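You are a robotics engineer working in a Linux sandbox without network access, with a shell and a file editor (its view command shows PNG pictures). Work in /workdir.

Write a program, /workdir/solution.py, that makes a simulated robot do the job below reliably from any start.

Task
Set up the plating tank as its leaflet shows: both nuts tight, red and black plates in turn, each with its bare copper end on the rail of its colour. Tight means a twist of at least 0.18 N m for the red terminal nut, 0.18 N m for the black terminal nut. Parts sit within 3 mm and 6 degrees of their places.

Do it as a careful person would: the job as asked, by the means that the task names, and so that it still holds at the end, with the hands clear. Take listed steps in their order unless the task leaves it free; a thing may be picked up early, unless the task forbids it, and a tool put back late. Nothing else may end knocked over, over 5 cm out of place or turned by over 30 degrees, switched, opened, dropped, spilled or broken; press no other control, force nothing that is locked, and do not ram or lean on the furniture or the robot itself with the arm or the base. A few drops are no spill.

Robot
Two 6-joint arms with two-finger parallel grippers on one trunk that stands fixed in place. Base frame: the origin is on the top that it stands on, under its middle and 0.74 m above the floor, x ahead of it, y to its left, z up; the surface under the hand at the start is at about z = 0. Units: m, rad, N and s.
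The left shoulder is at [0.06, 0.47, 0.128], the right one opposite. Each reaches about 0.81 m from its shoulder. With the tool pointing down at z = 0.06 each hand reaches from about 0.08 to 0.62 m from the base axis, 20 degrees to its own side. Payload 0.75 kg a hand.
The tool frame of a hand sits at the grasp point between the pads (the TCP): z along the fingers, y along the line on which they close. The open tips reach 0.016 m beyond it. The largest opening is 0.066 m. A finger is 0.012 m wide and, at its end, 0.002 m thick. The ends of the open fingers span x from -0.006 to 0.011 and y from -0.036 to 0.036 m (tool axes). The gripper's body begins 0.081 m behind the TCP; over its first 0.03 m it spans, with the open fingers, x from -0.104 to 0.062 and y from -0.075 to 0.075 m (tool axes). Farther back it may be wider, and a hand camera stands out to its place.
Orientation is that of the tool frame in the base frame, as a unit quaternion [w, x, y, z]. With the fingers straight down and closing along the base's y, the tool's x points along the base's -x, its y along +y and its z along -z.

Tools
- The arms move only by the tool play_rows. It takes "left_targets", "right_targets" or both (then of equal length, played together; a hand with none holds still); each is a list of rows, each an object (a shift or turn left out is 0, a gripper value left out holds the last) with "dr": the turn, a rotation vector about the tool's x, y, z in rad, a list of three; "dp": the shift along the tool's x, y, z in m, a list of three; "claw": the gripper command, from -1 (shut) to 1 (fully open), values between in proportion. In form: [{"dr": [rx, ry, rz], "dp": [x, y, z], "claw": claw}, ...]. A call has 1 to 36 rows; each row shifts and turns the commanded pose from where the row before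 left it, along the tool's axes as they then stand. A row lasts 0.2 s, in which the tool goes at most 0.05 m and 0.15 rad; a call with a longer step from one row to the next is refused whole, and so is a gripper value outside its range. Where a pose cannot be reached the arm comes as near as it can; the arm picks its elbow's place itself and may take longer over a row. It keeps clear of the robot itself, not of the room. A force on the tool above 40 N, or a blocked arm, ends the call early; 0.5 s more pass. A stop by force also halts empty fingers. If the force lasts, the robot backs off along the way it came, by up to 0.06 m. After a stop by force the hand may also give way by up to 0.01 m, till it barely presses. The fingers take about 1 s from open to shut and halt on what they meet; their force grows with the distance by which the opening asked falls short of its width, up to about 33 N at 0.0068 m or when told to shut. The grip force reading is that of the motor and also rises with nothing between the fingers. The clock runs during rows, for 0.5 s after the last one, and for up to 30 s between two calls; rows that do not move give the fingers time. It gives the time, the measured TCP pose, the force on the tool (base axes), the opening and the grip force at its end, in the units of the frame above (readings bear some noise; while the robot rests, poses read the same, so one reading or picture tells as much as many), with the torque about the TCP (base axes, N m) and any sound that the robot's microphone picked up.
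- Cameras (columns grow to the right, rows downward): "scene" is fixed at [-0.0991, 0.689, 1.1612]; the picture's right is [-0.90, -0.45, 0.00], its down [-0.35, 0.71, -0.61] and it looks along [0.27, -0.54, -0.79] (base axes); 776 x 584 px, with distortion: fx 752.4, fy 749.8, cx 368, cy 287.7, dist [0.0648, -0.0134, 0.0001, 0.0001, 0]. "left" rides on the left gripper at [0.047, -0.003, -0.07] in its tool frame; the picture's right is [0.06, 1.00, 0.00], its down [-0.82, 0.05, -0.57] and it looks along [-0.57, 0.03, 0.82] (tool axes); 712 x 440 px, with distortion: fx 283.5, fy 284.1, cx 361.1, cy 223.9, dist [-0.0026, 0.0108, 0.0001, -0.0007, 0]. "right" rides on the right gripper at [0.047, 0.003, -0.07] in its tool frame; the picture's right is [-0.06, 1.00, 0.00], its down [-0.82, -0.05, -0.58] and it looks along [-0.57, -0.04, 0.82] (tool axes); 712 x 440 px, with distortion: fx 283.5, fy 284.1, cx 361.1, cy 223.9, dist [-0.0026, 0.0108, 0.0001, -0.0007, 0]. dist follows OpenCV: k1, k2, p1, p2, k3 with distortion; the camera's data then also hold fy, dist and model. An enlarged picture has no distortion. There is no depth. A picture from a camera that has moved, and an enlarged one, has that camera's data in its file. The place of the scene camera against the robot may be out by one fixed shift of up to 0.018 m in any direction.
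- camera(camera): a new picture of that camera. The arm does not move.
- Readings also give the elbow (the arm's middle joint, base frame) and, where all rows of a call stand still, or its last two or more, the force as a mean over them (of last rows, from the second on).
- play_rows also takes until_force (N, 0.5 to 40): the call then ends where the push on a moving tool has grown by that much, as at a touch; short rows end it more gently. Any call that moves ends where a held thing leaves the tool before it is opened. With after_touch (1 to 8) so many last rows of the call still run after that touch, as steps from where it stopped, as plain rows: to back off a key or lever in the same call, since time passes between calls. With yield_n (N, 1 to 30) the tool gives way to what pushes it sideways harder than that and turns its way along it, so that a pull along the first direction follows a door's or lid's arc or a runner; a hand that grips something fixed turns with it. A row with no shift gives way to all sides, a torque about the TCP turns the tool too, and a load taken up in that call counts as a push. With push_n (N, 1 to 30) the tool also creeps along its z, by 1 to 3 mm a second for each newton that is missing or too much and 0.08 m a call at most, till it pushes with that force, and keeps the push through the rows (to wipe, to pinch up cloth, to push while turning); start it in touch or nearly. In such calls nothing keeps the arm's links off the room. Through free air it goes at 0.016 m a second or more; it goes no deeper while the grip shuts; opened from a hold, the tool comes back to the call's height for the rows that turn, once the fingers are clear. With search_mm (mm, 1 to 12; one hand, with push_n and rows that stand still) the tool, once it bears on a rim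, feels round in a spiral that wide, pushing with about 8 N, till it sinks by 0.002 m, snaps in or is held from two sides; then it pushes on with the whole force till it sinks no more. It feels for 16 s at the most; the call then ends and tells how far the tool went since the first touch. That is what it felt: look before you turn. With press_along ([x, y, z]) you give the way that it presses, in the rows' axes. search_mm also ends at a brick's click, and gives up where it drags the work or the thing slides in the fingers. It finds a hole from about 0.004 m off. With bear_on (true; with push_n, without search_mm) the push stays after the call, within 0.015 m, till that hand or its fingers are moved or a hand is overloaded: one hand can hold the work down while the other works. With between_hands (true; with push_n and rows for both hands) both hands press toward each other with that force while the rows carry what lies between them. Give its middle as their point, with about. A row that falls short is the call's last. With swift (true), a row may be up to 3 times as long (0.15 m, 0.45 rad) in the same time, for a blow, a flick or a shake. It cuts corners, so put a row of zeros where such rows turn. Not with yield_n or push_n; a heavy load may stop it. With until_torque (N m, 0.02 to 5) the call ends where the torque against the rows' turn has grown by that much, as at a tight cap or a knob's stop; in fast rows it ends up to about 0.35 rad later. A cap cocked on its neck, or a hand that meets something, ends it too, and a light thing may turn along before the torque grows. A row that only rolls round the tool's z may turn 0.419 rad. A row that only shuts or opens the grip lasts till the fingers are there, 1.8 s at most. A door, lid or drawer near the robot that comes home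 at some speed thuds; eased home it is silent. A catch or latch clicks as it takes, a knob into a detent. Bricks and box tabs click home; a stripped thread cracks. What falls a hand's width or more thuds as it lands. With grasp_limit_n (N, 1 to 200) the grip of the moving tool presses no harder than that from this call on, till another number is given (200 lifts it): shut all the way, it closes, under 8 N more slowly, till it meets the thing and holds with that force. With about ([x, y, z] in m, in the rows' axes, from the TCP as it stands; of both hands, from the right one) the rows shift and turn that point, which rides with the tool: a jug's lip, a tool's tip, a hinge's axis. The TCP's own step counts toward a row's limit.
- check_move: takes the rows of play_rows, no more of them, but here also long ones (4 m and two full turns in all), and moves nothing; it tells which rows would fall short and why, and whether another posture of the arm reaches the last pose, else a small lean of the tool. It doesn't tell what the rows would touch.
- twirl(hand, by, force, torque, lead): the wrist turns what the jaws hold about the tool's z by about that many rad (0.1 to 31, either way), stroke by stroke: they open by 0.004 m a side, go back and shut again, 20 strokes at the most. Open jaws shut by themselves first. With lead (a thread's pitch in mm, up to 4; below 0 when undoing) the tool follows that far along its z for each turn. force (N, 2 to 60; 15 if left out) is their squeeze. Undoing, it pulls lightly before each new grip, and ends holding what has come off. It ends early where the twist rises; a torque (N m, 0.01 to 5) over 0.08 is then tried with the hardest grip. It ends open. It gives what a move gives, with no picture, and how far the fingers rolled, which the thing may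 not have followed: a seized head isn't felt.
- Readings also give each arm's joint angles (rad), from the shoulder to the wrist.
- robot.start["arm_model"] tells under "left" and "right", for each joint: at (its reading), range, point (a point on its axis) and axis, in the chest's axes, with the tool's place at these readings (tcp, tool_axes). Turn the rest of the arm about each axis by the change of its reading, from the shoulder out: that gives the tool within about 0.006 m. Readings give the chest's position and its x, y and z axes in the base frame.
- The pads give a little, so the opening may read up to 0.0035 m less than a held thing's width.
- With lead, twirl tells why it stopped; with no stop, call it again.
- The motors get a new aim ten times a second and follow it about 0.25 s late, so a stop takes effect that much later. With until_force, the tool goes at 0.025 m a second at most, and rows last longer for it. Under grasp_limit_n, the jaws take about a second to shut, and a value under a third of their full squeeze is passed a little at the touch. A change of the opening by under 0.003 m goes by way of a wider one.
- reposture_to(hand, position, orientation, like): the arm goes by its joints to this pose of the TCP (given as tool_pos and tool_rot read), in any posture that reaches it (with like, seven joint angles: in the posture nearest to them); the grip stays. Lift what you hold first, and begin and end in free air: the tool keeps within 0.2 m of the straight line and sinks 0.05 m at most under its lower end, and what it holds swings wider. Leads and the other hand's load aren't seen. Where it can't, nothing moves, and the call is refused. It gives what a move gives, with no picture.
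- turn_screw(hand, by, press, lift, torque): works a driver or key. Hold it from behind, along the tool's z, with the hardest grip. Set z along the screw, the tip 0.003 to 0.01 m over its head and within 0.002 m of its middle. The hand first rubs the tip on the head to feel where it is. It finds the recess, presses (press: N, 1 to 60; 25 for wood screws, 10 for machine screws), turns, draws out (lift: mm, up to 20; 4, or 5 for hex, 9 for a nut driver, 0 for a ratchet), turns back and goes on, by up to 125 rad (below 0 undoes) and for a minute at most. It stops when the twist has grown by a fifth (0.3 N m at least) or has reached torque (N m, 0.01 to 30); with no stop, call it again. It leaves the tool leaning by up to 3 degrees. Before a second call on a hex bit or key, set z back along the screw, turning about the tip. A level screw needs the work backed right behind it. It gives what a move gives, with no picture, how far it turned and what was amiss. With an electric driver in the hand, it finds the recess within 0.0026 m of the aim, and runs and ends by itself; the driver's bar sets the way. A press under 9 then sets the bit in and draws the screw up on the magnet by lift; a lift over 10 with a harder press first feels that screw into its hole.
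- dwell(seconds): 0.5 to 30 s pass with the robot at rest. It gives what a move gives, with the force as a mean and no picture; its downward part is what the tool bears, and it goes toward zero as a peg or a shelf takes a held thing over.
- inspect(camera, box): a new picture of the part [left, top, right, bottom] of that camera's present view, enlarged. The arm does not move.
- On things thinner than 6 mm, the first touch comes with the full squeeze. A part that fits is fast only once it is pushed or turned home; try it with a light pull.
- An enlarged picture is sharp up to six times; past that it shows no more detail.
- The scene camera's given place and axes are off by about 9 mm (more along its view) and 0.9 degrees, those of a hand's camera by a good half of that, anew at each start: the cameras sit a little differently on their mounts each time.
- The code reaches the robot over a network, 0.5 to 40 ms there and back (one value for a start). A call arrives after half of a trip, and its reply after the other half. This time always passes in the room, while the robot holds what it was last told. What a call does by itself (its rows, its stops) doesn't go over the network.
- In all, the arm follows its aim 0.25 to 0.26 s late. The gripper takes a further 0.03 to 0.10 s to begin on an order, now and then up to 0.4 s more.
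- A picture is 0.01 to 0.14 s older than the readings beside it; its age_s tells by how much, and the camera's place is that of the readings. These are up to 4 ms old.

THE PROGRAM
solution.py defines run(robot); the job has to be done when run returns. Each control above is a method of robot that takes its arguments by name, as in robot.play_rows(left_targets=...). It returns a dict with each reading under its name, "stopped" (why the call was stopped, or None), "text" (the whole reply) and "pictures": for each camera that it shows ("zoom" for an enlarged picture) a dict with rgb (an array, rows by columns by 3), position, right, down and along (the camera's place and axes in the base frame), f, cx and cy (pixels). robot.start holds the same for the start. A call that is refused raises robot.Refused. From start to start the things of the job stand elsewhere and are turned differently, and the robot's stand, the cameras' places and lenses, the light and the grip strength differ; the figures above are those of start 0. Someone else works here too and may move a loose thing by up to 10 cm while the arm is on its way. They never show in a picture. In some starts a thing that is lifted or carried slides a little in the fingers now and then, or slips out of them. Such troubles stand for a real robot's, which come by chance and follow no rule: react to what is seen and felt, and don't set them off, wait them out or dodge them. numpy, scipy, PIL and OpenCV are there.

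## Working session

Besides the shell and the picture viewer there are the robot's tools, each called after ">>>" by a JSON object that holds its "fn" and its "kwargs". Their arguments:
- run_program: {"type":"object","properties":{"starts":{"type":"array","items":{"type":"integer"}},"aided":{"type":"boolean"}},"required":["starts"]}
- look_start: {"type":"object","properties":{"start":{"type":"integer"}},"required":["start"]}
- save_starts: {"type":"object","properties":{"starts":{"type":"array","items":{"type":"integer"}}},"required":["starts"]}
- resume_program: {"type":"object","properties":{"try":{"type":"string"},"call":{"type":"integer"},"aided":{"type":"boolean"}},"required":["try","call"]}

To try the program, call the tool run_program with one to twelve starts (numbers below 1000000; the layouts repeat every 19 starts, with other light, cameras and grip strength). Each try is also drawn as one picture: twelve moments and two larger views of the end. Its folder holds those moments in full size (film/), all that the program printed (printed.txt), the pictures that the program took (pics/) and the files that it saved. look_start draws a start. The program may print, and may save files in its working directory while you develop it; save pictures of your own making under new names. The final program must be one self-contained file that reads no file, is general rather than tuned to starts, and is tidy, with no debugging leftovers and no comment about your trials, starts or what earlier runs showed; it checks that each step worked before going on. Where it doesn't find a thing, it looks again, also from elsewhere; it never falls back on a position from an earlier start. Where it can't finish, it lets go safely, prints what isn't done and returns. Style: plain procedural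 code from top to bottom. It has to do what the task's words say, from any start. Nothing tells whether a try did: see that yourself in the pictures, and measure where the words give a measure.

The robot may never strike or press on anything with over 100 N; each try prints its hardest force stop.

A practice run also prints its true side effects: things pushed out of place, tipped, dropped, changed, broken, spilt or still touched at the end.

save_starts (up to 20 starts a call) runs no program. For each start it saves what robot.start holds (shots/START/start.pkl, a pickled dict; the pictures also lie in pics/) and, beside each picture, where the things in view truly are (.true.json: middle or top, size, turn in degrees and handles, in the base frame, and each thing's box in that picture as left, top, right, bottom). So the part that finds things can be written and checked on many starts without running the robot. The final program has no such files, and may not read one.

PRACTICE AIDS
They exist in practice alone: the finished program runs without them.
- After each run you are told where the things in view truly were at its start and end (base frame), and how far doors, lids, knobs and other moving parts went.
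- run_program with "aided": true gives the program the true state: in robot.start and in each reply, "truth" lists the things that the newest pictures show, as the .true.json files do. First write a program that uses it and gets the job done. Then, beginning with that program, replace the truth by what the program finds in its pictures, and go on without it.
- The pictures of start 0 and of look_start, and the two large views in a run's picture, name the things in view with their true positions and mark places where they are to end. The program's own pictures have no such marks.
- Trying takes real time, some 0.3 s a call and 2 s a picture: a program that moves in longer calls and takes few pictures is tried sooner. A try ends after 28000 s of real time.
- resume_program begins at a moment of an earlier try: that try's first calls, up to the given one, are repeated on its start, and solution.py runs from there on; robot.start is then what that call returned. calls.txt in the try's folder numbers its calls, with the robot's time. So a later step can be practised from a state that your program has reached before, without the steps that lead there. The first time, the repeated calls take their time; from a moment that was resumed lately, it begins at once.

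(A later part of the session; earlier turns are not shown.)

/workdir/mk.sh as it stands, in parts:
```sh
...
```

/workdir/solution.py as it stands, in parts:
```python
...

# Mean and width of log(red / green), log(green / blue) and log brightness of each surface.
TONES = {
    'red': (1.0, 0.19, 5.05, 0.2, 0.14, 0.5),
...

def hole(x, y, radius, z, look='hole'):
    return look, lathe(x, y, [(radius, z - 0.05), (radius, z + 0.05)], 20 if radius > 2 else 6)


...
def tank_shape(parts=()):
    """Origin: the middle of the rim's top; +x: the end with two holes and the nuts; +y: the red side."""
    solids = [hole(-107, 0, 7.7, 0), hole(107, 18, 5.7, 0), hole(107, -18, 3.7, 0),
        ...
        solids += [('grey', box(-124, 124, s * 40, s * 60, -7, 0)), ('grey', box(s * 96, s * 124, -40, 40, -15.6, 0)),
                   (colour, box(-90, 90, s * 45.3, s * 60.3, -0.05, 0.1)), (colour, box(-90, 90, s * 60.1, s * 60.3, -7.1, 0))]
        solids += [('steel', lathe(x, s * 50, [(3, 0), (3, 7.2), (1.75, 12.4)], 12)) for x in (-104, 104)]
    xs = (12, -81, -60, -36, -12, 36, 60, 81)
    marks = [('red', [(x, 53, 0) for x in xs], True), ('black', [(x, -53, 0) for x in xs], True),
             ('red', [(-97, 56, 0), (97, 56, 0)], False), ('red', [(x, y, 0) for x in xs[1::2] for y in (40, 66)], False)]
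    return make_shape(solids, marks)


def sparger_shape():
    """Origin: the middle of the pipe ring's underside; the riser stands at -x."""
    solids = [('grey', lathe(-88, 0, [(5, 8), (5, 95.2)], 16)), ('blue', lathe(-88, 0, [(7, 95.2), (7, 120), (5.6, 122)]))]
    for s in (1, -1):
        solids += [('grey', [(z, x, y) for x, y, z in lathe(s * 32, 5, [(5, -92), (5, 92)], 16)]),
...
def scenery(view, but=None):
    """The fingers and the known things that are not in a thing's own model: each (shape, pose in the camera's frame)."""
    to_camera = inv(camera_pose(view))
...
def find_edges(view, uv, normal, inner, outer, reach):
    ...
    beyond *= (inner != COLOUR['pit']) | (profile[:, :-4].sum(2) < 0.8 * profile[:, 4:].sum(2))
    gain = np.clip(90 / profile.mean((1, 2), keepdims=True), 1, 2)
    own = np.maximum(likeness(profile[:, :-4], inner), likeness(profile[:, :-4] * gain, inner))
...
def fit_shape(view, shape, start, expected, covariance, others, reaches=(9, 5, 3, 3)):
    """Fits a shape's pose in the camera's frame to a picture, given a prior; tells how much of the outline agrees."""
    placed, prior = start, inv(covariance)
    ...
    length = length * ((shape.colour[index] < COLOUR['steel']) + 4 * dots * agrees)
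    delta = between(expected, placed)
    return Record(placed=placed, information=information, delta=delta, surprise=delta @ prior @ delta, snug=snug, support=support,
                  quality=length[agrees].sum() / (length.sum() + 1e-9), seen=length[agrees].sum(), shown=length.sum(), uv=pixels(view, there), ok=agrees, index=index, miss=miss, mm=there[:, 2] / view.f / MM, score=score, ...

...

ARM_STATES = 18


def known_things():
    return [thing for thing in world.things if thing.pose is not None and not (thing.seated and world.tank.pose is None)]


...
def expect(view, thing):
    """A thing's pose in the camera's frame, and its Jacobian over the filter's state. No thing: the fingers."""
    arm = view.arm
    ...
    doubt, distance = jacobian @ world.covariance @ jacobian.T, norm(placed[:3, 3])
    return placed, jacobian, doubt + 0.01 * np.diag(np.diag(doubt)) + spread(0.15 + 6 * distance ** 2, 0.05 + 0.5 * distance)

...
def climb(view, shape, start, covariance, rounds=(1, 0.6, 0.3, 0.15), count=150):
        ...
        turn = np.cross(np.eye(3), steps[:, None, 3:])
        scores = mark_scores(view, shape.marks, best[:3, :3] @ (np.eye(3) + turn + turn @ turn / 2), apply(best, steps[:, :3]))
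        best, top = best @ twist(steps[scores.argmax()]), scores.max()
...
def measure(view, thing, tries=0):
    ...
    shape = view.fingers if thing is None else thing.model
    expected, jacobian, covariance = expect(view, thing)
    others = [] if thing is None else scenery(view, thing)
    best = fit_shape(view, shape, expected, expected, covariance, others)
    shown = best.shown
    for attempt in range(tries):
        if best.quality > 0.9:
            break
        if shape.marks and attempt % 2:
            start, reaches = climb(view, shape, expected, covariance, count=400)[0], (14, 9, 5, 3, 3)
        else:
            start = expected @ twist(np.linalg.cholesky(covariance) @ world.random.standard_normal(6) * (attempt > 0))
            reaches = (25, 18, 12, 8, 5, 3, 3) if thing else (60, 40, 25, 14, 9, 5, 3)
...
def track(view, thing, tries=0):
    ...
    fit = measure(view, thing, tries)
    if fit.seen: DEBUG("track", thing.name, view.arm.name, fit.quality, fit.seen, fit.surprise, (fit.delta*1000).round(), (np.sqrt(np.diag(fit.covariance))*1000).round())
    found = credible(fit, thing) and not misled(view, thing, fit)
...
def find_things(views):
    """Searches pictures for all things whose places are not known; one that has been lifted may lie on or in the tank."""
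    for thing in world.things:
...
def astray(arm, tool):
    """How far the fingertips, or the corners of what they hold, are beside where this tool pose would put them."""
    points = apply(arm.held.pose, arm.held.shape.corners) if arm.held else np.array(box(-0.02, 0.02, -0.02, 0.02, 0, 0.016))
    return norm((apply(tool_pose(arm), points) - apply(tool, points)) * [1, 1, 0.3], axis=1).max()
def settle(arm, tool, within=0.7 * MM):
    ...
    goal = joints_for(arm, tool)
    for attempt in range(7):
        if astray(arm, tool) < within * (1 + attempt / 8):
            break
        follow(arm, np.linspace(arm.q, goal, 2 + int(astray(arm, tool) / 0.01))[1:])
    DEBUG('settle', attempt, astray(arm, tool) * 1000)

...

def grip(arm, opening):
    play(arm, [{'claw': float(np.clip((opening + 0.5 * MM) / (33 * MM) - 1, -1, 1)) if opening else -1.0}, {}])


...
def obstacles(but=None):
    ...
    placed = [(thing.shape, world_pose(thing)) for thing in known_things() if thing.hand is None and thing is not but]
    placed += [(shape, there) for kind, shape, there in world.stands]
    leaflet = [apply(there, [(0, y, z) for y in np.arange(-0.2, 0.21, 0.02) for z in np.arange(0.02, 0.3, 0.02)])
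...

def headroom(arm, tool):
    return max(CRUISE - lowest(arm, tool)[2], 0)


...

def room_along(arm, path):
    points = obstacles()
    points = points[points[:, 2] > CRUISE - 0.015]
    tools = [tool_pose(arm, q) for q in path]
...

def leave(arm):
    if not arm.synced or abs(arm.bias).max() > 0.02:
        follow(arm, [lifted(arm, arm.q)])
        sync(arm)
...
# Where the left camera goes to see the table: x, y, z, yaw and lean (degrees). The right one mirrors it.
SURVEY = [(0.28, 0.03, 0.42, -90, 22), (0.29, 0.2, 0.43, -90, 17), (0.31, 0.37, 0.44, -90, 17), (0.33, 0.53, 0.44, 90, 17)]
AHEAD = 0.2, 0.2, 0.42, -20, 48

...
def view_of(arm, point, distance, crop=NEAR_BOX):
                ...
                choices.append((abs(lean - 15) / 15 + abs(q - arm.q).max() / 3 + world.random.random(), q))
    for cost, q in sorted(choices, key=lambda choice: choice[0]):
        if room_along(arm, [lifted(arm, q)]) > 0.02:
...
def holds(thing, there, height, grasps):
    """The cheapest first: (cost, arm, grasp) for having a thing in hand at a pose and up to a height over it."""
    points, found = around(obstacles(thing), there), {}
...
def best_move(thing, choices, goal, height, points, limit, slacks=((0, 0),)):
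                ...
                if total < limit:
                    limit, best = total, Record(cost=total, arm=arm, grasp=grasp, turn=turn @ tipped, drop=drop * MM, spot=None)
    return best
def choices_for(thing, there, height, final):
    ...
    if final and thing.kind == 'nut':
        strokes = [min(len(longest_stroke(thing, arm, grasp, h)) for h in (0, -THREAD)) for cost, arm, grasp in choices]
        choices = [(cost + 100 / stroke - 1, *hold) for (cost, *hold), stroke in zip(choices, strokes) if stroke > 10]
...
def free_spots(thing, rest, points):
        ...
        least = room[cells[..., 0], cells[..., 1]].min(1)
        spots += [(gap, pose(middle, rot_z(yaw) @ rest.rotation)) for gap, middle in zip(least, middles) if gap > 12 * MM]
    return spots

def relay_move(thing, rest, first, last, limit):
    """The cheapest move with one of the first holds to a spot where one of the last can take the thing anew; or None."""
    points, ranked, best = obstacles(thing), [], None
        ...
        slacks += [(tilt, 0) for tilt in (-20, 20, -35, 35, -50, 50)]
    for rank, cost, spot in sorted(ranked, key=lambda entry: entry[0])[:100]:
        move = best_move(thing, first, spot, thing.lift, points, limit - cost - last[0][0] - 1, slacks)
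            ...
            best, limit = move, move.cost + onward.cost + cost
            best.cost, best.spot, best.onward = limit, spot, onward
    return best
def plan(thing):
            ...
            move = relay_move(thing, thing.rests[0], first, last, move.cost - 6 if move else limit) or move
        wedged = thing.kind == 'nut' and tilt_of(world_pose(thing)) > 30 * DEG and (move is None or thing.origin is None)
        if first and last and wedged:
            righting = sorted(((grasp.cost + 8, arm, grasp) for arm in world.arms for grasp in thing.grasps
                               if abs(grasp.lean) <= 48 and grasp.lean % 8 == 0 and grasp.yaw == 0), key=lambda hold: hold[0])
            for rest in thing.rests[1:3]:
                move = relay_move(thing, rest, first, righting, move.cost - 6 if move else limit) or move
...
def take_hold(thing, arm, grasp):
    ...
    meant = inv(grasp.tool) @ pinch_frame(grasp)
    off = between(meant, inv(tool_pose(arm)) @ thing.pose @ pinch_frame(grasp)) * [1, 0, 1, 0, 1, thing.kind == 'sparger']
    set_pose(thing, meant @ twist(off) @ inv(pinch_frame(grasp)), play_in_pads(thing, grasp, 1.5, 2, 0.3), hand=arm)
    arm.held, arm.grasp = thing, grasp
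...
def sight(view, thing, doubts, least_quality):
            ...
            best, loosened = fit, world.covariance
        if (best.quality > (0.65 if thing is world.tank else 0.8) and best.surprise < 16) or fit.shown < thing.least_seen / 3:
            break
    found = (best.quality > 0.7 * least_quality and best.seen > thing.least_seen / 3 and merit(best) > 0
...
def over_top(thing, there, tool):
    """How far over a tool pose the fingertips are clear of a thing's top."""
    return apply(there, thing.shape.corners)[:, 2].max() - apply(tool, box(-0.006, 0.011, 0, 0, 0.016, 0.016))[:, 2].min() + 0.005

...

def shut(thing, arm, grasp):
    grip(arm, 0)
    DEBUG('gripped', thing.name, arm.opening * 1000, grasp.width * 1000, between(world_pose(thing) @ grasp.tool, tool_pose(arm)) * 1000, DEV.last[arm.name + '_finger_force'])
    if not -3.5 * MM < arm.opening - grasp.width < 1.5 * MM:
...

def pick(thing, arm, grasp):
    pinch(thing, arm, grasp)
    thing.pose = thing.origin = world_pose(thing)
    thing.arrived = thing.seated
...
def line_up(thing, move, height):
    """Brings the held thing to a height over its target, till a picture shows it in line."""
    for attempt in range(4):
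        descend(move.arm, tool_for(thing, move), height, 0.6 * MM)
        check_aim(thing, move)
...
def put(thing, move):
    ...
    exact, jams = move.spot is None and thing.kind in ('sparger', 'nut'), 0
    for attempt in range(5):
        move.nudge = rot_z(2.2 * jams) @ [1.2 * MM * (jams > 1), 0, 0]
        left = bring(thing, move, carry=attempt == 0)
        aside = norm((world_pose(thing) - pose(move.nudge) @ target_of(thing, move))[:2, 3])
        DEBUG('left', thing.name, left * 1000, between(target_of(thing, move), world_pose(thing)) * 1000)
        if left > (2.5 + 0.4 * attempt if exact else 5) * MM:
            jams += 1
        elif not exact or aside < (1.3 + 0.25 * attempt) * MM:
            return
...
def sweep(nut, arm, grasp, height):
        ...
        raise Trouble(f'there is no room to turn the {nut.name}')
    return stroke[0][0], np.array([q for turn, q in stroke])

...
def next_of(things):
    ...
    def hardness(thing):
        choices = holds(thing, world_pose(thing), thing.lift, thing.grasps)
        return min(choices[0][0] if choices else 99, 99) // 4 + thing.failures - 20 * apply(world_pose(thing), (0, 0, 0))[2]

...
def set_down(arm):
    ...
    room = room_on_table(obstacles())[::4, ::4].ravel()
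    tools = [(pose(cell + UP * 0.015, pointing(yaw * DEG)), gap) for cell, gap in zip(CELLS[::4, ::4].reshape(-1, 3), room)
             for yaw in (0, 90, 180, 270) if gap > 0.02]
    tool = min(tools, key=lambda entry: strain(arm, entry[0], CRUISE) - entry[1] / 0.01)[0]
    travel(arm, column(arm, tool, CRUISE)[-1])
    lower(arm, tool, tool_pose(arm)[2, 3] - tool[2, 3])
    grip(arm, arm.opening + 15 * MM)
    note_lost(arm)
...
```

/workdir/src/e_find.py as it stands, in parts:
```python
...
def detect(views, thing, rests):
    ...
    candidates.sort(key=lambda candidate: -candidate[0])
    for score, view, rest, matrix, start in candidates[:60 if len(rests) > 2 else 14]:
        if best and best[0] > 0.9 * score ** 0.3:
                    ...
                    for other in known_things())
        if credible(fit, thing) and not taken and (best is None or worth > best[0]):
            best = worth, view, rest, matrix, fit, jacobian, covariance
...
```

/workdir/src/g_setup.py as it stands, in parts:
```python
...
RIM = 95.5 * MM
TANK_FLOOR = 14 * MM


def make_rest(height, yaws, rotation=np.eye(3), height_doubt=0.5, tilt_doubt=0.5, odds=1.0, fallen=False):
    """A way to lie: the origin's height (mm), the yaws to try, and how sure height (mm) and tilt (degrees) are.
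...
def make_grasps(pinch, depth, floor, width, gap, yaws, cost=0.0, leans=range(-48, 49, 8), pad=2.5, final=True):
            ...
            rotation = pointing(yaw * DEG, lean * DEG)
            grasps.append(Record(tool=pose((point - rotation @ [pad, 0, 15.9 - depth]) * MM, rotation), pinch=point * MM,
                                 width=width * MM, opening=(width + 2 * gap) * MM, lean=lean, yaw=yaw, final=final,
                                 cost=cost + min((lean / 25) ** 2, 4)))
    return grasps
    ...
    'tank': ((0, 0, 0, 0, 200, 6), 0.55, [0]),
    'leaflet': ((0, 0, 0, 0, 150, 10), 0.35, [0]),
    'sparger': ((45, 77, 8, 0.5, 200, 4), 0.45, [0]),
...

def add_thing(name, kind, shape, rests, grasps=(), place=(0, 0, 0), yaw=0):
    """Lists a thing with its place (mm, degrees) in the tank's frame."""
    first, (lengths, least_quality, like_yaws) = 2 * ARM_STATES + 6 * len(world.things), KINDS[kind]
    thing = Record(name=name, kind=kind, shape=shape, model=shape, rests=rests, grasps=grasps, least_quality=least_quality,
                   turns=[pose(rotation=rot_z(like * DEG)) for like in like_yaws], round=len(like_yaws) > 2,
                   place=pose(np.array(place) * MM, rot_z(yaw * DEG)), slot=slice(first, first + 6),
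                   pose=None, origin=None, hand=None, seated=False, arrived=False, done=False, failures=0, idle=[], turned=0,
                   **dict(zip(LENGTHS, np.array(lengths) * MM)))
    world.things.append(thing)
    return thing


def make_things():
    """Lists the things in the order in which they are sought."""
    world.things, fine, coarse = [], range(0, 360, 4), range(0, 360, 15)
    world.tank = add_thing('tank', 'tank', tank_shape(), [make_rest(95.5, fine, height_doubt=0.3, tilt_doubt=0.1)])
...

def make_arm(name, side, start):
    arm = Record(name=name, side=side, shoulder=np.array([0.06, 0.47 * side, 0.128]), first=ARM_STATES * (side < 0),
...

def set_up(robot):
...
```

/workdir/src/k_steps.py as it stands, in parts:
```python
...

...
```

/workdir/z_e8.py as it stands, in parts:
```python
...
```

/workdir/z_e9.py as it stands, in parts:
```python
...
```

```bash
cd /workdir && cat runs/02[79]_start*/debug.txt runs/028_start*/debug.txt runs/03*/debug.txt | grep '^found' | python -c "
import sys,collections,numpy as np
d=collections.defaultdict(list)
for l in sys.stdin:
    w=l.split(); k=[x for x in w[1:-3] if not x.isdigit() and x not in('red','black')]; d[' '.join(k)].append([float(x) for x in w[-3:]])
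for k,v in d.items():
    v=np.array(v); v=v[v[:,0].argsort()]; print(k,len(v),[tuple(x) for x in v[:7,:2].tolist()],'median',np.median(v,0))
"
```

```text
tank 29 [(0.77, 0.88), (0.85, 0.94), (0.85, 0.91), (0.85, 0.97), (0.87, 0.91), (0.88, 0.93), (0.88, 0.94)] median [0.91 0.98 1.62]
plate 216 [(0.57, 0.7), (0.62, 0.7), (0.63, 0.71), (0.63, 0.75), (0.63, 0.79), (0.64, 0.7), (0.64, 0.74)] median [0.82 0.92 0.28]
sparger 44 [(0.17, 0.46), (0.46, 0.81), (0.46, 0.64), (0.49, 0.73), (0.49, 0.79), (0.5, 0.68), (0.52, 0.77)] median [0.7  0.88 1.35]
rail 68 [(0.36, 0.81), (0.62, 0.84), (0.62, 0.77), (0.64, 0.77), (0.66, 0.76), (0.68, 0.81), (0.68, 0.84)] median [0.8   0.885 0.615]
heater 32 [(0.87, 0.92), (0.89, 0.96), (0.92, 1.0), (0.92, 1.0), (0.93, 1.0), (0.93, 1.0), (0.94, 1.0)] median [0.97 1.   0.07]
probe 32 [(0.86, 1.0), (0.88, 0.96), (0.88, 1.0), (0.9, 1.0), (0.91, 1.0), (0.91, 1.0), (0.91, 1.0)] median [0.92 1.   0.07]
thermometer 32 [(0.83, 1.0), (0.86, 1.0), (0.86, 0.96), (0.86, 1.0), (0.89, 1.0), (0.89, 1.0), (0.9, 1.0)] median [0.93 1.   0.07]
leaflet 28 [(0.74, 1.0), (0.76, 0.96), (0.79, 1.0), (0.79, 0.98), (0.82, 0.99), (0.83, 1.0), (0.85, 1.0)] median [0.87  0.99  0.535]
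nut 61 [(0.55, 0.77), (0.58, 0.97), (0.66, 1.0), (0.66, 0.91), (0.67, 0.96), (0.68, 0.84), (0.69, 0.93)] median [0.86 1.   0.08]
```

```bash
cd /workdir && cat ed.py; python - <<'E'
from ed import *
sub('e',"candidates[:60 if len(rests) > 2 else 14]","candidates[:60 if len(rests) > 2 else 20]")
sub('e',"if credible(fit, thing) and not taken and (best is None or worth > best[0]):","if credible(fit, thing) and not taken and worth > (best[0] if best else 0.25):")
sub('g',"'leaflet': ((0, 0, 0, 0, 150, 10), 0.35, [0])","'leaflet': ((0, 0, 0, 0, 150, 10), 0.6, [0])")
E
grep -n '.\{121,\}' src/*.py | grep -v DEBUG | awk -F: '{print $1":"$2" "length($0)-length($1)-length($2)-2}' | tr '\n' ' '; python -c "import pyflakes" ; python -c "import pycodestyle"
```

```text
def sub(f,a,b,n=1):
    f=f if '.' in f else __import__('glob').glob(f'/workdir/src/{f}_*.py')[0]
    s=open(f).read(); assert a in s,(f,a); open(f,'w').write(s.replace(a,b) if n==0 else s.replace(a,b,n))
def redef(f,name,text):
    """replace a top-level def"""
    import re
    f=f if '.' in f else __import__('glob').glob(f'/workdir/src/{f}_*.py')[0]
    s=open(f).read(); m=re.search(r'^def %s\(.*?(?=^\S|\Z)'%name,s,re.S|re.M)
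    m=re.compile(r'^def %s\([^\n]*\n(?:(?:[ \t][^\n]*)?\n)*'%name,re.M).search(s); assert m,name
    open(f,'w').write(s[:m.start()]+(text.strip('\n')+'\n\n\n' if text.strip() else '')+s[m.end():])
src/b_shapes.py:78 127 src/b_shapes.py:82 122 src/b_shapes.py:88 123 src/d_vision.py:69 121 src/d_vision.py:175 130 src/d_vision.py:176 235 src/d_vision.py:199 121 src/d_vision.py:239 125 src/e_find.py:16 127 src/e_find.py:184 122 src/g_setup.py:27 121 src/g_setup.py:51 123 src/g_setup.py:54 125 src/g_setup.py:78 124 src/g_setup.py:86 126 src/g_setup.py:94 123 src/g_setup.py:101 126 src/g_setup.py:131 127 src/g_setup.py:133 121 src/g_setup.py:134 121 src/h_move.py:98 124 src/i_look.py:4 123 src/j_plan.py:66 128 src/j_plan.py:108 122 src/j_plan.py:113 121 src/j_plan.py:144 121 src/j_plan.py:147 126 src/k_steps.py:16 122 src/k_steps.py:41 126 src/k_steps.py:85 130 src/m_job.py:77 124 src/m_job.py:121 123 Traceback (most recent call last):
  File "<string>", line 1, in <module>
    import pyflakes
ModuleNotFoundError: No module named 'pyflakes'
Traceback (most recent call last):
  File "<string>", line 1, in <module>
    import pycodestyle
ModuleNotFoundError: No module named 'pycodestyle'
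```

```bash
cd /workdir && cp -r src src_ctx10 && python - <<'E'
from ed import *
sub('b',"""                   (colour, box(-90, 90, s * 45.3, s * 60.3, -0.05, 0.1)), (colour, box(-90, 90, s * 60.1, s * 60.3, -7.1, 0))]""",
"""                   (colour, box(-90, 90, s * 45.3, s * 60.3, -0.05, 0.1)),
                   (colour, box(-90, 90, s * 60.1, s * 60.3, -7.1, 0))]""")
sub('b',"""             ('red', [(-97, 56, 0), (97, 56, 0)], False), ('red', [(x, y, 0) for x in xs[1::2] for y in (40, 66)], False)]""",
"""             ('red', [(-97, 56, 0), (97, 56, 0)], False),
             ('red', [(x, y, 0) for x in xs[1::2] for y in (40, 66)], False)]""")
sub('b',"""    solids = [('grey', lathe(-88, 0, [(5, 8), (5, 95.2)], 16)), ('blue', lathe(-88, 0, [(7, 95.2), (7, 120), (5.6, 122)]))]""",
"""    solids = [('grey', lathe(-88, 0, [(5, 8), (5, 95.2)], 16)),
              ('blue', lathe(-88, 0, [(7, 95.2), (7, 120), (5.6, 122)]))]""")
sub('b',"""# Mean and width of log(red / green), log(green / blue) and log brightness of each surface.
""","""# Mean and width of log(red / green), log(green / blue) and log brightness of each surface. The last four may have any
# colour: a small dark spot, a hole darker than its rim, any hole, and a surface that only hides what is behind it.
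""")
sub('b','''def hole(x, y, radius, z, look='hole'):
''','''def hole(x, y, radius, z, look='hole'):
    """The mouth of a hole, as a thin disc."""
''')
sub('b','''    """Origin: the middle of the rim's top; +x: the end with two holes and the nuts; +y: the red side."""''',
'''    """The tank with these parts in it.

    Origin: the middle of the rim's top; +x: the end with two holes and the nuts; +y: the red side.
    """''')
sub('d','''    """The fingers and the known things that are not in a thing's own model: each (shape, pose in the camera's frame)."""''',
'''    """The fingers and the known things outside a thing's own model, each as (shape, pose in the camera's frame)."""''')
sub('d',"""    gain = np.clip(90 / profile""","""    # In shadow a surface is darker than its tone, and its edges are weaker.
    gain = np.clip(90 / profile""")
sub('d',"""    return Record(placed=placed, information=information, delta=delta, surprise=delta @ prior @ delta, snug=snug, support=support,
                  quality=length[agrees].sum() / (length.sum() + 1e-9), seen=length[agrees].sum(), shown=length.sum(), uv=pixels(view, there), ok=agrees, index=index, miss=miss, mm=there[:, 2] / view.f / MM, score=score, beyond=beyond)""",
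"""    seen, shown, delta = length[agrees].sum(), length.sum(), between(expected, placed)
    return Record(placed=placed, information=information, delta=delta, surprise=delta @ prior @ delta, snug=snug,
                  support=support, quality=seen / (shown + 1e-9), seen=seen, shown=shown, uv=pixels(view, there), ok=agrees, index=index, miss=miss, mm=there[:, 2] / view.f / MM, score=score, beyond=beyond)""")
sub('d',"""    delta = between(expected, placed)
    seen, shown""","""    seen, shown""")
sub('d','''    """Fits a shape's pose in the camera's frame to a picture, given a prior; tells how much of the outline agrees."""''',
'''    """Fits a shape's pose in the camera's frame to a picture, given a prior, with edges sought so many pixels wide.

    It tells the lengths of outline that should show (shown) and that do (seen; with steel and holes: support), their
    ratio (quality), how closely they fit (snug), and the squared standard distance from the prior (surprise).
    """''')
sub('d',"""    return [thing for thing in world.things if thing.pose is not None and not (thing.seated and world.tank.pose is None)]""",
"""    return [thing for thing in world.things
            if thing.pose is not None and not (thing.seated and world.tank.pose is None)]""")
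sub('d',"""    return placed, jacobian, doubt + 0.01 * np.diag(np.diag(doubt)) + spread(0.15 + 6 * distance ** 2, 0.05 + 0.5 * distance)""",
"""    doubt += 0.01 * np.diag(np.diag(doubt)) + spread(0.15 + 6 * distance ** 2, 0.05 + 0.5 * distance)
    return placed, jacobian, doubt""")
sub('d','''    """A thing's pose in the camera's frame, and its Jacobian over the filter's state. No thing: the fingers."""''',
'''    """A thing's pose in the camera's frame, its Jacobian over the filter's state and its covariance.

    With no thing, these are the fingers'.
    """''')
sub('d',"""ARM_STATES = 18
""","""# The state holds six errors each for an arm's joints, its shoulder's pose and its camera's; then six for each thing.
ARM_STATES = 18
""")
sub('e',"""        scores = mark_scores(view, shape.marks, best[:3, :3] @ (np.eye(3) + turn + turn @ turn / 2), apply(best, steps[:, :3]))""",
"""        rotations = best[:3, :3] @ (np.eye(3) + turn + turn @ turn / 2)
        scores = mark_scores(view, shape.marks, rotations, apply(best, steps[:, :3]))""")
sub('e','''    """Searches pictures for all things whose places are not known; one that has been lifted may lie on or in the tank."""''',
'''    """Searches pictures for all things whose places are not known; one that was lifted may lie on or in the tank."""''')
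sub('e',"""    for attempt in range(tries):
        if best.quality > 0.9:
            break
        if shape.marks and attempt % 2:""","""    for count in range(tries):
        if best.quality > 0.9:
            break
        if shape.marks and count % 2:""")
sub('e',"standard_normal(6) * (attempt > 0))","standard_normal(6) * (count > 0))")
sub('e',"""    if fit.seen: DEBUG("track",""","""    DEBUG_IF(fit.seen) and DEBUG("track",""")
sub('e',"""        expected, jacobian, covariance = expect(view, thing)
        fit = fit_shape(view, thing.model""","""        expected, jacobian, covariance = expect(view, thing)
        fit = fit_shape(view, thing.model""")
sub('g',"""            grasps.append(Record(tool=pose((point - rotation @ [pad, 0, 15.9 - depth]) * MM, rotation), pinch=point * MM,
                                 width=width * MM, opening=(width + 2 * gap) * MM, lean=lean, yaw=yaw, final=final,
                                 cost=cost + min((lean / 25) ** 2, 4)))""",
"""            tool = pose((point - rotation @ [pad, 0, 15.9 - depth]) * MM, rotation)
            grasps.append(Record(tool=tool, pinch=point * MM, width=width * MM, opening=(width + 2 * gap) * MM,
                                 lean=lean, yaw=yaw, final=final, cost=cost + min((lean / 25) ** 2, 4)))""")
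redef('g','add_thing','''
def add_thing(name, kind, shape, rests, grasps=(), place=(0, 0, 0), yaw=0):
    """Lists a thing with its place (mm, degrees) in the tank's frame.

    Its pose is None while unknown; origin is where it was last picked up; arrived says that it has been over its place.
    """
    first, (lengths, least_quality, like_yaws) = 2 * ARM_STATES + 6 * len(world.things), KINDS[kind]
    thing = Record(name=name, kind=kind, shape=shape, model=shape, rests=rests, grasps=grasps,
                   turns=[pose(rotation=rot_z(like * DEG)) for like in like_yaws], round=len(like_yaws) > 2,
                   place=pose(np.array(place) * MM, rot_z(yaw * DEG)), slot=slice(first, first + 6),
                   pose=None, origin=None, hand=None, seated=False, arrived=False, done=False, failures=0,
                   idle=[], turned=0, least_quality=least_quality, **dict(zip(LENGTHS, np.array(lengths) * MM)))
    world.things.append(thing)
    return thing
''')
s=open('src/g_setup.py').read()
a=s.index('def make_things():'); b=s.index('def make_arm(')
s=s[:a]+'''def add_plates():
    rests = [make_rest(83, FINE, height_doubt=1, tilt_doubt=1.5)]
    rests += [make_rest(7, FINE, rot_x(roll * DEG), 6, 6, fallen=True) for roll in (-88, 88)]
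    grasps = (make_grasps((0, 0, 19), 8, 9, 7.9, 3.5, (0, 180), 0, range(-32, 49, 8))
              + make_grasps((0, 0, 19), 8, 9, 7.9, 3.5, (0, 180), 14, (-40, -48))
              + make_grasps((0, 0, 19), 8, 9.5, 31.6, 4, (90, 270), 0.5)
              + make_grasps((0, 0, 20), 2, 9.5, 31.6, 4, (90, 270), 12, (-56, -48, 48, 56)))
    for colour, yaw, xs in (('red', 90, (-72, -24, 24, 72)), ('black', -90, (-48, 0, 48))):
        shape = plate_shape(colour)
        for k, x in enumerate(xs):
            add_thing(f'{colour} plate {k + 1}', 'plate', shape, rests, grasps, (x, 0, 5), yaw)


def add_sparger():
    rests = [make_rest(8, FINE, height_doubt=4, tilt_doubt=2)]
    rests += [make_rest(40, FINE, rot_x(roll * DEG), 5, 5, fallen=True) for roll in (-104, 104)]
    grasps = []
    for yaw in COARSE:
        # Held across its length, the sparger has its ring in the camera's view.
        cost, across = 3 * np.cos(yaw * DEG) ** 2, abs(yaw % 180 - 90) < 40
        grasps += make_grasps((-88, 0, 109), 10, 98, 14, 5, [yaw], cost, range(-16, 49, 8), final=across)
    grasps += make_grasps((-88, 0, 109), 6, 0, 14, 5, (90, 270), 0, np.r_[-112:-55:8, 56:113:8], final=False)
    add_thing('sparger', 'sparger', sparger_shape(), rests, grasps, (0, 0, -79.5))


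def add_rails():
    yaws = np.arange(0, 360, 2.4)
    rests = [make_rest(8, yaws, height_doubt=8, tilt_doubt=5), make_rest(13, yaws, rot_x(90 * DEG), 8, 5, fallen=True)]
    grasps = [grasp for x in (12, -12, 36, -36)
              for grasp in make_grasps((x, 0, 9), 6, 2.5, 13.6, 4, (0, 180), (x / 30) ** 2)]
    grasps += make_grasps((0, 0, 9), 3, 6, 38.8, 2.3, (90, 270), 3, range(-16, 17, 8))
    grasps += make_grasps((0, 0, 9), 2, 2, 38.8, 2.3, (90, 270), 14, (-56, -48, -40, 40, 48, 56))
    for colour, y in (('red', 50), ('black', -50)):
        add_thing(f'{colour} rail', 'rail', rail_shape(colour), rests, grasps, (0, y, 0))


def add_probes():
    for name, colour, cap, stem, x, y in (('heater', 'orange', 9.9, 7, -107, 0), ('probe', 'green', 7.9, 5, 107, 18),
                                          ('thermometer', 'yellow', 7.4, 3, 107, -18)):
        rests = [make_rest(8, [0], height_doubt=1, tilt_doubt=2),
                 make_rest(cap, FINE, rot_y(89 * DEG), 5, 5, fallen=True)]
        # Leaning toward its own side, the camera looks along the stem and sees little of it.
        grasps = (make_grasps((0, 0, 79), 8, 65, 2 * cap, 4, COARSE, 0, range(-48, 9, 8))
                  + make_grasps((0, 0, 79), 8, 65, 2 * cap, 4, COARSE, 8, range(16, 49, 8))
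                  + make_grasps((0, 0, 78), 3, 65, 2 * cap, 4, COARSE, 6, (-56, -48)))
        add_thing(name, 'probe', probe_shape(colour, cap, stem), rests, grasps, (x, y, -60))


def add_nuts():
    """A nut stands on its boss, leans on its rim, lies on its side, stands a little askew or lies upside down."""
    rests = [make_rest(3, [0], height_doubt=5), make_rest(6, range(0, 360, 30), rot_y(47 * DEG), 4, 6, 0.9),
             make_rest(15, range(0, 360, 30), rot_y(90 * DEG), 4, 5, 0.9), make_rest(3, [0], np.eye(3), 5, 5, 0.9),
             make_rest(20, [0], rot_y(180 * DEG), 5, 5, 0.8, fallen=True)]
    grasps = (make_grasps((0, 0, 14), 4, 10, 25.6, 4, COARSE, 0, [0], pad=0)
              + make_grasps((0, 0, 14), 4, 9, 25.6, 4, COARSE, 12, [-15, 15])
              + make_grasps((0, 0, 14), 4, 8, 25.6, 4, COARSE, 16, [-22, 22])
              + make_grasps((0, 0, 11.4), 5, 2, 25.6, 4, COARSE, 0.2, np.r_[-176:0:8, 8:177:8], final=False)
              + make_grasps((0, 0, 15), 2.5, 10, 25.6, 3, range(0, 360, 5), 10, range(-24, 25, 4), final=False))
    for colour, y in (('red', 50), ('black', -50)):
        add_thing(f'{colour} nut', 'nut', nut_shape(colour), rests, grasps, (104, y, 11))


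def make_things():
    """Lists the things in the order in which they are sought: the tall and plain ones first."""
    world.things = []
    world.tank = add_thing('tank', 'tank', tank_shape(), [make_rest(95.5, FINE, height_doubt=0.3, tilt_doubt=0.1)])
    add_plates()
    add_sparger()
    add_rails()
    add_probes()
    leaning = make_rest(3, range(-30, 31, 3), rot_y(30 * DEG), 2, 1)
    world.leaflet = add_thing('leaflet', 'leaflet', leaflet_shape(), [leaning])
    add_nuts()


'''+s[b:]
open('src/g_setup.py','w').write(s)
sub('g',"""TANK_FLOOR = 14 * MM
""","""TANK_FLOOR = 14 * MM
FINE = range(0, 360, 4)
COARSE = range(0, 360, 15)
""")
redef('g','set_up','''
def set_up(robot):
    world.robot, world.random, world.hands, world.bare, world.slots = robot, np.random.default_rng(0), {}, None, []
    world.arms = [make_arm('left', 1, robot.start), make_arm('right', -1, robot.start)]
    make_things()
    trunk = [('grey', lathe(0, 0, [(58, 0), (58, 70)])), ('grey', lathe(0, 0, [(30, 70), (30, 600)], 10))]
    foot = make_shape([('grey', lathe(0, 0, [(100, 0), (100, 15), (60, 50), (60, 130)], 24))], step=10)
    world.stands = [('trunk', make_shape(trunk, step=10), np.eye(4))]
    world.stands += [('foot', foot, pose(arm.shoulder * [1, 1, 0])) for arm in world.arms]
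    doubt = np.r_[0.025, 0.02, 0.025, 0.045, 0.04, 0.04, np.repeat([2 * MM, 0.25 * DEG, 4.5 * MM, 0.4 * DEG], 3)]
    world.covariance = np.diag(np.r_[doubt, doubt, np.zeros(6 * len(world.things))] ** 2)
''')
sub('h',"""    points = apply(arm.held.pose, arm.held.shape.corners) if arm.held else np.array(box(-0.02, 0.02, -0.02, 0.02, 0, 0.016))""",
"""    points = apply(arm.held.pose, arm.held.shape.corners) if arm.held else box(-0.02, 0.02, -0.02, 0.02, 0, 0.016)""")
sub('h',"""    for attempt in range(7):
        if astray(arm, tool) < within * (1 + attempt / 8):""","""    for count in range(7):
        if astray(arm, tool) < within * (1 + count / 8):""")
sub('h',"DEBUG('settle', attempt,","DEBUG('settle', count,")
sub('h','''def leave(arm):
''','''def leave(arm):
    """Before a long move: where the aim has become doubtful, lifts the hand clear and sets the aim anew."""
''')
sub('h','''def headroom(arm, tool):
''','''def headroom(arm, tool):
    """How far up from a tool pose the hand and its load must go to pass over everything."""
''')
sub('h','''def room_along(arm, path):
''','''def room_along(arm, path):
    """How near the hand and its load come to anything tall along a path of joint readings."""
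''')
sub('h','''def grip(arm, opening):
''','''def grip(arm, opening):
    """Sets the fingers to an opening; 0 shuts them with full force."""
''')
sub('i',"""SURVEY = [(0.28, 0.03, 0.42, -90, 22), (0.29, 0.2, 0.43, -90, 17), (0.31, 0.37, 0.44, -90, 17), (0.33, 0.53, 0.44, 90, 17)]""",
"""SURVEY = [(0.28, 0.03, 0.42, -90, 22), (0.29, 0.2, 0.43, -90, 17), (0.31, 0.37, 0.44, -90, 17),
          (0.33, 0.53, 0.44, 90, 17)]""")
sub('i',"    for cost, q in sorted(choices, key=lambda choice: choice[0]):","    for _, q in sorted(choices, key=lambda choice: choice[0]):")
sub('j',"""                    limit, best = total, Record(cost=total, arm=arm, grasp=grasp, turn=turn @ tipped, drop=drop * MM, spot=None)""",
"""                    best = Record(cost=total, arm=arm, grasp=grasp, turn=turn @ tipped, drop=drop * MM, spot=None)
                    limit = total""")
sub('j',"""        spots += [(gap, pose(middle, rot_z(yaw) @ rest.rotation)) for gap, middle in zip(least, middles) if gap > 12 * MM]""",
"""        spots += [(gap, pose(middle, rot_z(yaw) @ rest.rotation))
                  for gap, middle in zip(least, middles) if gap > 12 * MM]""")
sub('j','''    """The cheapest move with one of the first holds to a spot where one of the last can take the thing anew; or None."""''',
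'''    """The cheapest move with one of the first holds to a spot where one of the last can take the thing; or None."""''')
sub('j',"    for rank, cost, spot in sorted(ranked","    for _, cost, spot in sorted(ranked")
sub('j',"""            best.cost, best.spot, best.onward = limit, spot, onward""","""            best.cost, best.spot = limit, spot
            best.onward = onward  # DEV""")
sub('j',"""        wedged = thing.kind == 'nut' and tilt_of(world_pose(thing)) > 30 * DEG and (move is None or thing.origin is None)
        if first and last and wedged:
            righting = sorted(((grasp.cost + 8, arm, grasp) for arm in world.arms for grasp in thing.grasps
                               if abs(grasp.lean) <= 48 and grasp.lean % 8 == 0 and grasp.yaw == 0), key=lambda hold: hold[0])
""","""        # A tipped nut that cannot be righted where it is, is first laid down as it lies, in the open.
        tipped = thing.kind == 'nut' and tilt_of(world_pose(thing)) > 30 * DEG
        if first and last and tipped and (move is None or thing.origin is None):
            righting = [(grasp.cost + 8, arm, grasp) for arm in world.arms for grasp in thing.grasps
                        if abs(grasp.lean) <= 48 and grasp.lean % 8 == 0 and grasp.yaw == 0]
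            righting.sort(key=lambda hold: hold[0])
""")
sub('j',"for h in (0, -THREAD)) for cost, arm, grasp in choices]","for h in (0, -THREAD)) for _, arm, grasp in choices]")
sub('j','''    """The cheapest first: (cost, arm, grasp) for having a thing in hand at a pose and up to a height over it."""''',
'''    """The holds, each (cost, arm, grasp), for having a thing in hand at a pose and up to a height over it."""''')
sub('k',"""    off = between(meant, inv(tool_pose(arm)) @ thing.pose @ pinch_frame(grasp)) * [1, 0, 1, 0, 1, thing.kind == 'sparger']
""","""    free = [1, 0, 1, 0, 1, thing.kind == 'sparger']
    off = between(meant, inv(tool_pose(arm)) @ thing.pose @ pinch_frame(grasp)) * free
""")
sub('k',"""        if (best.quality > (0.65 if thing is world.tank else 0.8) and best.surprise < 16) or fit.shown < thing.least_seen / 3:
            break""","""        good = best.quality > (0.65 if thing is world.tank else 0.8) and best.surprise < 16
        if good or fit.shown < thing.least_seen / 3:
            break""")
sub('k',"""    return apply(there, thing.shape.corners)[:, 2].max() - apply(tool, box(-0.006, 0.011, 0, 0, 0.016, 0.016))[:, 2].min() + 0.005""",
"""    tips = apply(tool, [(-0.006, 0, 0.016), (0.011, 0, 0.016)])
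    return apply(there, thing.shape.corners)[:, 2].max() - tips[:, 2].min() + 0.005""")
sub('k',"""    for attempt in range(4):
        descend(""","""    for _ in range(4):
        descend(""")
sub('k',"""    for attempt in range(5):
        move.nudge""","""    for count in range(5):
        move.nudge""")
sub('k',"carry=attempt == 0","carry=count == 0"); sub('k',"0.4 * attempt","0.4 * count"); sub('k',"0.25 * attempt","0.25 * count")
sub('k','''def shut(thing, arm, grasp):
''','''def shut(thing, arm, grasp):
    """Shuts the fingers, which must stop at the thing's width."""
''')
sub('k','''def pick(thing, arm, grasp):
''','''def pick(thing, arm, grasp):
    """Takes a thing up clear of everything and looks at how it sits in the fingers."""
''')
sub('l',"np.array([q for turn, q in stroke])","np.array([q for _, q in stroke])")
sub('m',"""        return min(choices[0][0] if choices else 99, 99) // 4 + thing.failures - 20 * apply(world_pose(thing), (0, 0, 0))[2]""",
"""        return min(choices[0][0] if choices else 99, 99) // 4 + thing.failures - 20 * world_pose(thing)[2, 3]""")
sub('m',"""    tools = [(pose(cell + UP * 0.015, pointing(yaw * DEG)), gap) for cell, gap in zip(CELLS[::4, ::4].reshape(-1, 3), room)
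             for yaw in (0, 90, 180, 270) if gap > 0.02]
    tool = min(tools, key=lambda entry: strain(arm, entry[0], CRUISE) - entry[1] / 0.01)[0]
""","""    tools = [(pose(cell + UP * 0.015, pointing(yaw * DEG)), gap)
             for cell, gap in zip(CELLS[::4, ::4].reshape(-1, 3), room) for yaw in (0, 90, 180, 270) if gap > 0.02]
    if not tools:
        raise Trouble(f'there is no room to set the {arm.held.name} down')
    tool = min(tools, key=lambda entry: strain(arm, entry[0], CRUISE) - entry[1] / 0.01)[0]
""")
sub('h',"placed += [(shape, there) for kind, shape, there in world.stands]","placed += [(shape, there) for _, shape, there in world.stands]")
E
echo "DEBUG_IF=bool" >> z_dev.py
grep -n "DEBUG" off.py | head; grep -n '.\{121,\}' src/*.py | grep -v DEBUG | cut -c1-160
cat > final.py <<'E'
# builds the final file from src
import glob,re,ast,sys
s=''.join(open(f).read() for f in sorted(glob.glob('/workdir/src/[a-y]_*.py')))
s=s.replace(", uv=pixels(view, there), ok=agrees, index=index, miss=miss, mm=there[:, 2] / view.f / MM, score=score, beyond=beyond)",")")
L=[l for l in s.split('\n') if not re.match(r'\s*(DEBUG|CHECKPOINT)',l) and not l.endswith('# DEV')]
s=re.sub(r'\n{4,}','\n\n\n','\n'.join(L)).rstrip('\n')+'\n'
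assert not re.search('DEBUG|CHECKPOINT|DEV',s)
open(sys.argv[1] if len(sys.argv)>1 else '/workdir/solution.py','w').write(s)
T=ast.parse(s)
for i,l in enumerate(s.split('\n')):
    if len(l)>120 or l!=l.rstrip(): print('long',i+1,len(l))
names=[n.id for n in ast.walk(T) if isinstance(n,ast.Name) and isinstance(n.ctx,ast.Load)]
top=[n.name for n in T.body if isinstance(n,(ast.FunctionDef,ast.ClassDef))]+[t.id for n in T.body if isinstance(n,ast.Assign) for t in n.targets if isinstance(t,ast.Name)]+[a.asname or a.name for n in T.body if isinstance(n,(ast.Import,ast.ImportFrom)) for a in n.names]
print('unused top',[n for n in top if n not in names]); print('twice',{n for n in top if top.count(n)>1})
import builtins
for f in T.body:
    if isinstance(f,ast.FunctionDef):
        st={n.id for n in ast.walk(f) if isinstance(n,ast.Name) and isinstance(n.ctx,ast.Store)}|{a.arg for n in ast.walk(f) if isinstance(n,ast.arguments) for a in n.args+([n.vararg] if n.vararg else [])+([n.kwarg] if n.kwarg else [])}|{n.name for n in ast.walk(f) if isinstance(n,(ast.ExceptHandler,ast.FunctionDef)) and n.name and n is not f}
        ld={n.id for n in ast.walk(f) if isinstance(n,ast.Name) and isinstance(n.ctx,ast.Load)}
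        if st-ld-{'_'}: print(f.name,'unused',st-ld-{'_'})
        if ld-st-set(top)-set(dir(builtins)): print(f.name,'UNDEFINED',ld-st-set(top)-set(dir(builtins)))
        if st&set(top): print(f.name,'shadows',st&set(top))
print(len(s.split('\n')),'lines')
E
python final.py v/final.py
```

```text
5:def DEBUG(tag,*a):
src/d_vision.py:181:                  support=support, quality=seen / (shown + 1e-9), seen=seen, shown=shown, uv=pixels(view, there), ok=agrees, index=index, mi
unused top ['run']
twice set()
first_hits shadows {'leave'}
outline shadows {'sight'}
guesses shadows {'sight'}
make_grasps shadows {'pinch'}
add_plates shadows {'roll'}
add_sparger shadows {'roll'}
travel shadows {'roll'}
view_of shadows {'sight'}
check_aim unused {'thing'}
1887 lines
```

```bash
cd /workdir && python - <<'E'
import re,glob
for f in glob.glob('src/*.py'):
    s=o=open(f).read()
    s=re.sub(r'(?<![\w.])leave\(','refresh_aim(',s)
    s=re.sub(r'(?<![\w."])sight\(','sight_thing(',s)
    s=re.sub(r'(?<![\w.])pinch\(','close_on(',s)
    s=re.sub(r'(?<![\w.])roll\(','follow_stroke(',s)
    s=s.replace('check_aim(thing, move)','check_aim(move)')
    if s!=o: open(f,'w').write(s)
E
echo "DEBUG_IF=bool" >> off.py; head -12 off.py; python final.py v/final.py; grep -n "np.roll\|follow_stroke\|close_on\|sight_thing\|refresh_aim" src/*.py | cut -c1-150; export OMP_NUM_THREADS=1 OPENBLAS_NUM_THREADS=1; python t30.py runs/029_start184; python t29.py runs/029_start173 runs/029_start182;  ./mk.sh z_e8.py
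```

```text
# offline harness
import pickle,sys,time,glob,numpy as np
np.set_printoptions(precision=4, suppress=True, linewidth=200)
VERB=set()
def DEBUG(tag,*a):
    if tag in VERB: print(tag,*[np.round(x,3) if not isinstance(x,str) else x for x in a])
for f in sorted(glob.glob(__import__('os').environ.get('SRC','/workdir/src')+'/[a-y]_*.py')): exec(compile(open(f).read(),f,'exec'))
from dev import truth
from scipy.spatial.transform import Rotation as Rot
TN={'tank':'plating tank','sparger':'air sparger','red rail':'red bus rail','black rail':'black bus rail','red nut':'red terminal nut','black nut':'black terminal nut','heater':'immersion heater','probe':'reference probe','thermometer':'stem thermometer'}
MID={'tank':[0,0,-.0415],'sparger':[0,0,.061],'rail':[0,0,.0065],'nut':[0,0,.0085],'probe':[0,0,.045],'plate':[0,0,-.0208]}
def truths(s):
unused top ['run']
twice set()
1887 lines
src/h_move.py:52:            orientation=np.roll(turn, 1).tolist(), like=np.insert(arm.aim, 2, 0).tolist())
src/h_move.py:217:def refresh_aim(arm):
src/h_move.py:226:        refresh_aim(arm)
src/h_move.py:233:    refresh_aim(arm)
src/k_steps.py:29:def sight_thing(view, thing, doubts, least_quality):
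src/k_steps.py:59:    if not sight_thing(view, thing, doubts, 0.45):
src/k_steps.py:76:    if not sight_thing(view, thing, doubts, 0.45):
src/k_steps.py:91:def close_on(thing, arm, grasp):
src/k_steps.py:117:    close_on(thing, arm, grasp)
src/l_nuts.py:49:def follow_stroke(arm, path):
src/l_nuts.py:61:        follow_stroke(arm, part)
src/l_nuts.py:84:        follow_stroke(arm, path[at::-1])
src/l_nuts.py:88:        sight_thing(view, nut, [spread(0.2, 0.2)], 0.45)
src/m_job.py:35:        close_on(thing, move.arm, move.grasp)
184 ['leaflet 12mm 0deg'] 13s
173 red nut:L-22/20 | black nut:L-8>(0.18,-0.01,0)>R-15/15 | heater:L0/0 | probe:L-32/6 | thermometer:L-32 drop8/8 8s
182 red nut:L80>(0.51,0.54,47)>L-16/14 | heater:L0/0 | probe:L-24 drop8/6 | thermometer:L-24 drop8/6 14s
```

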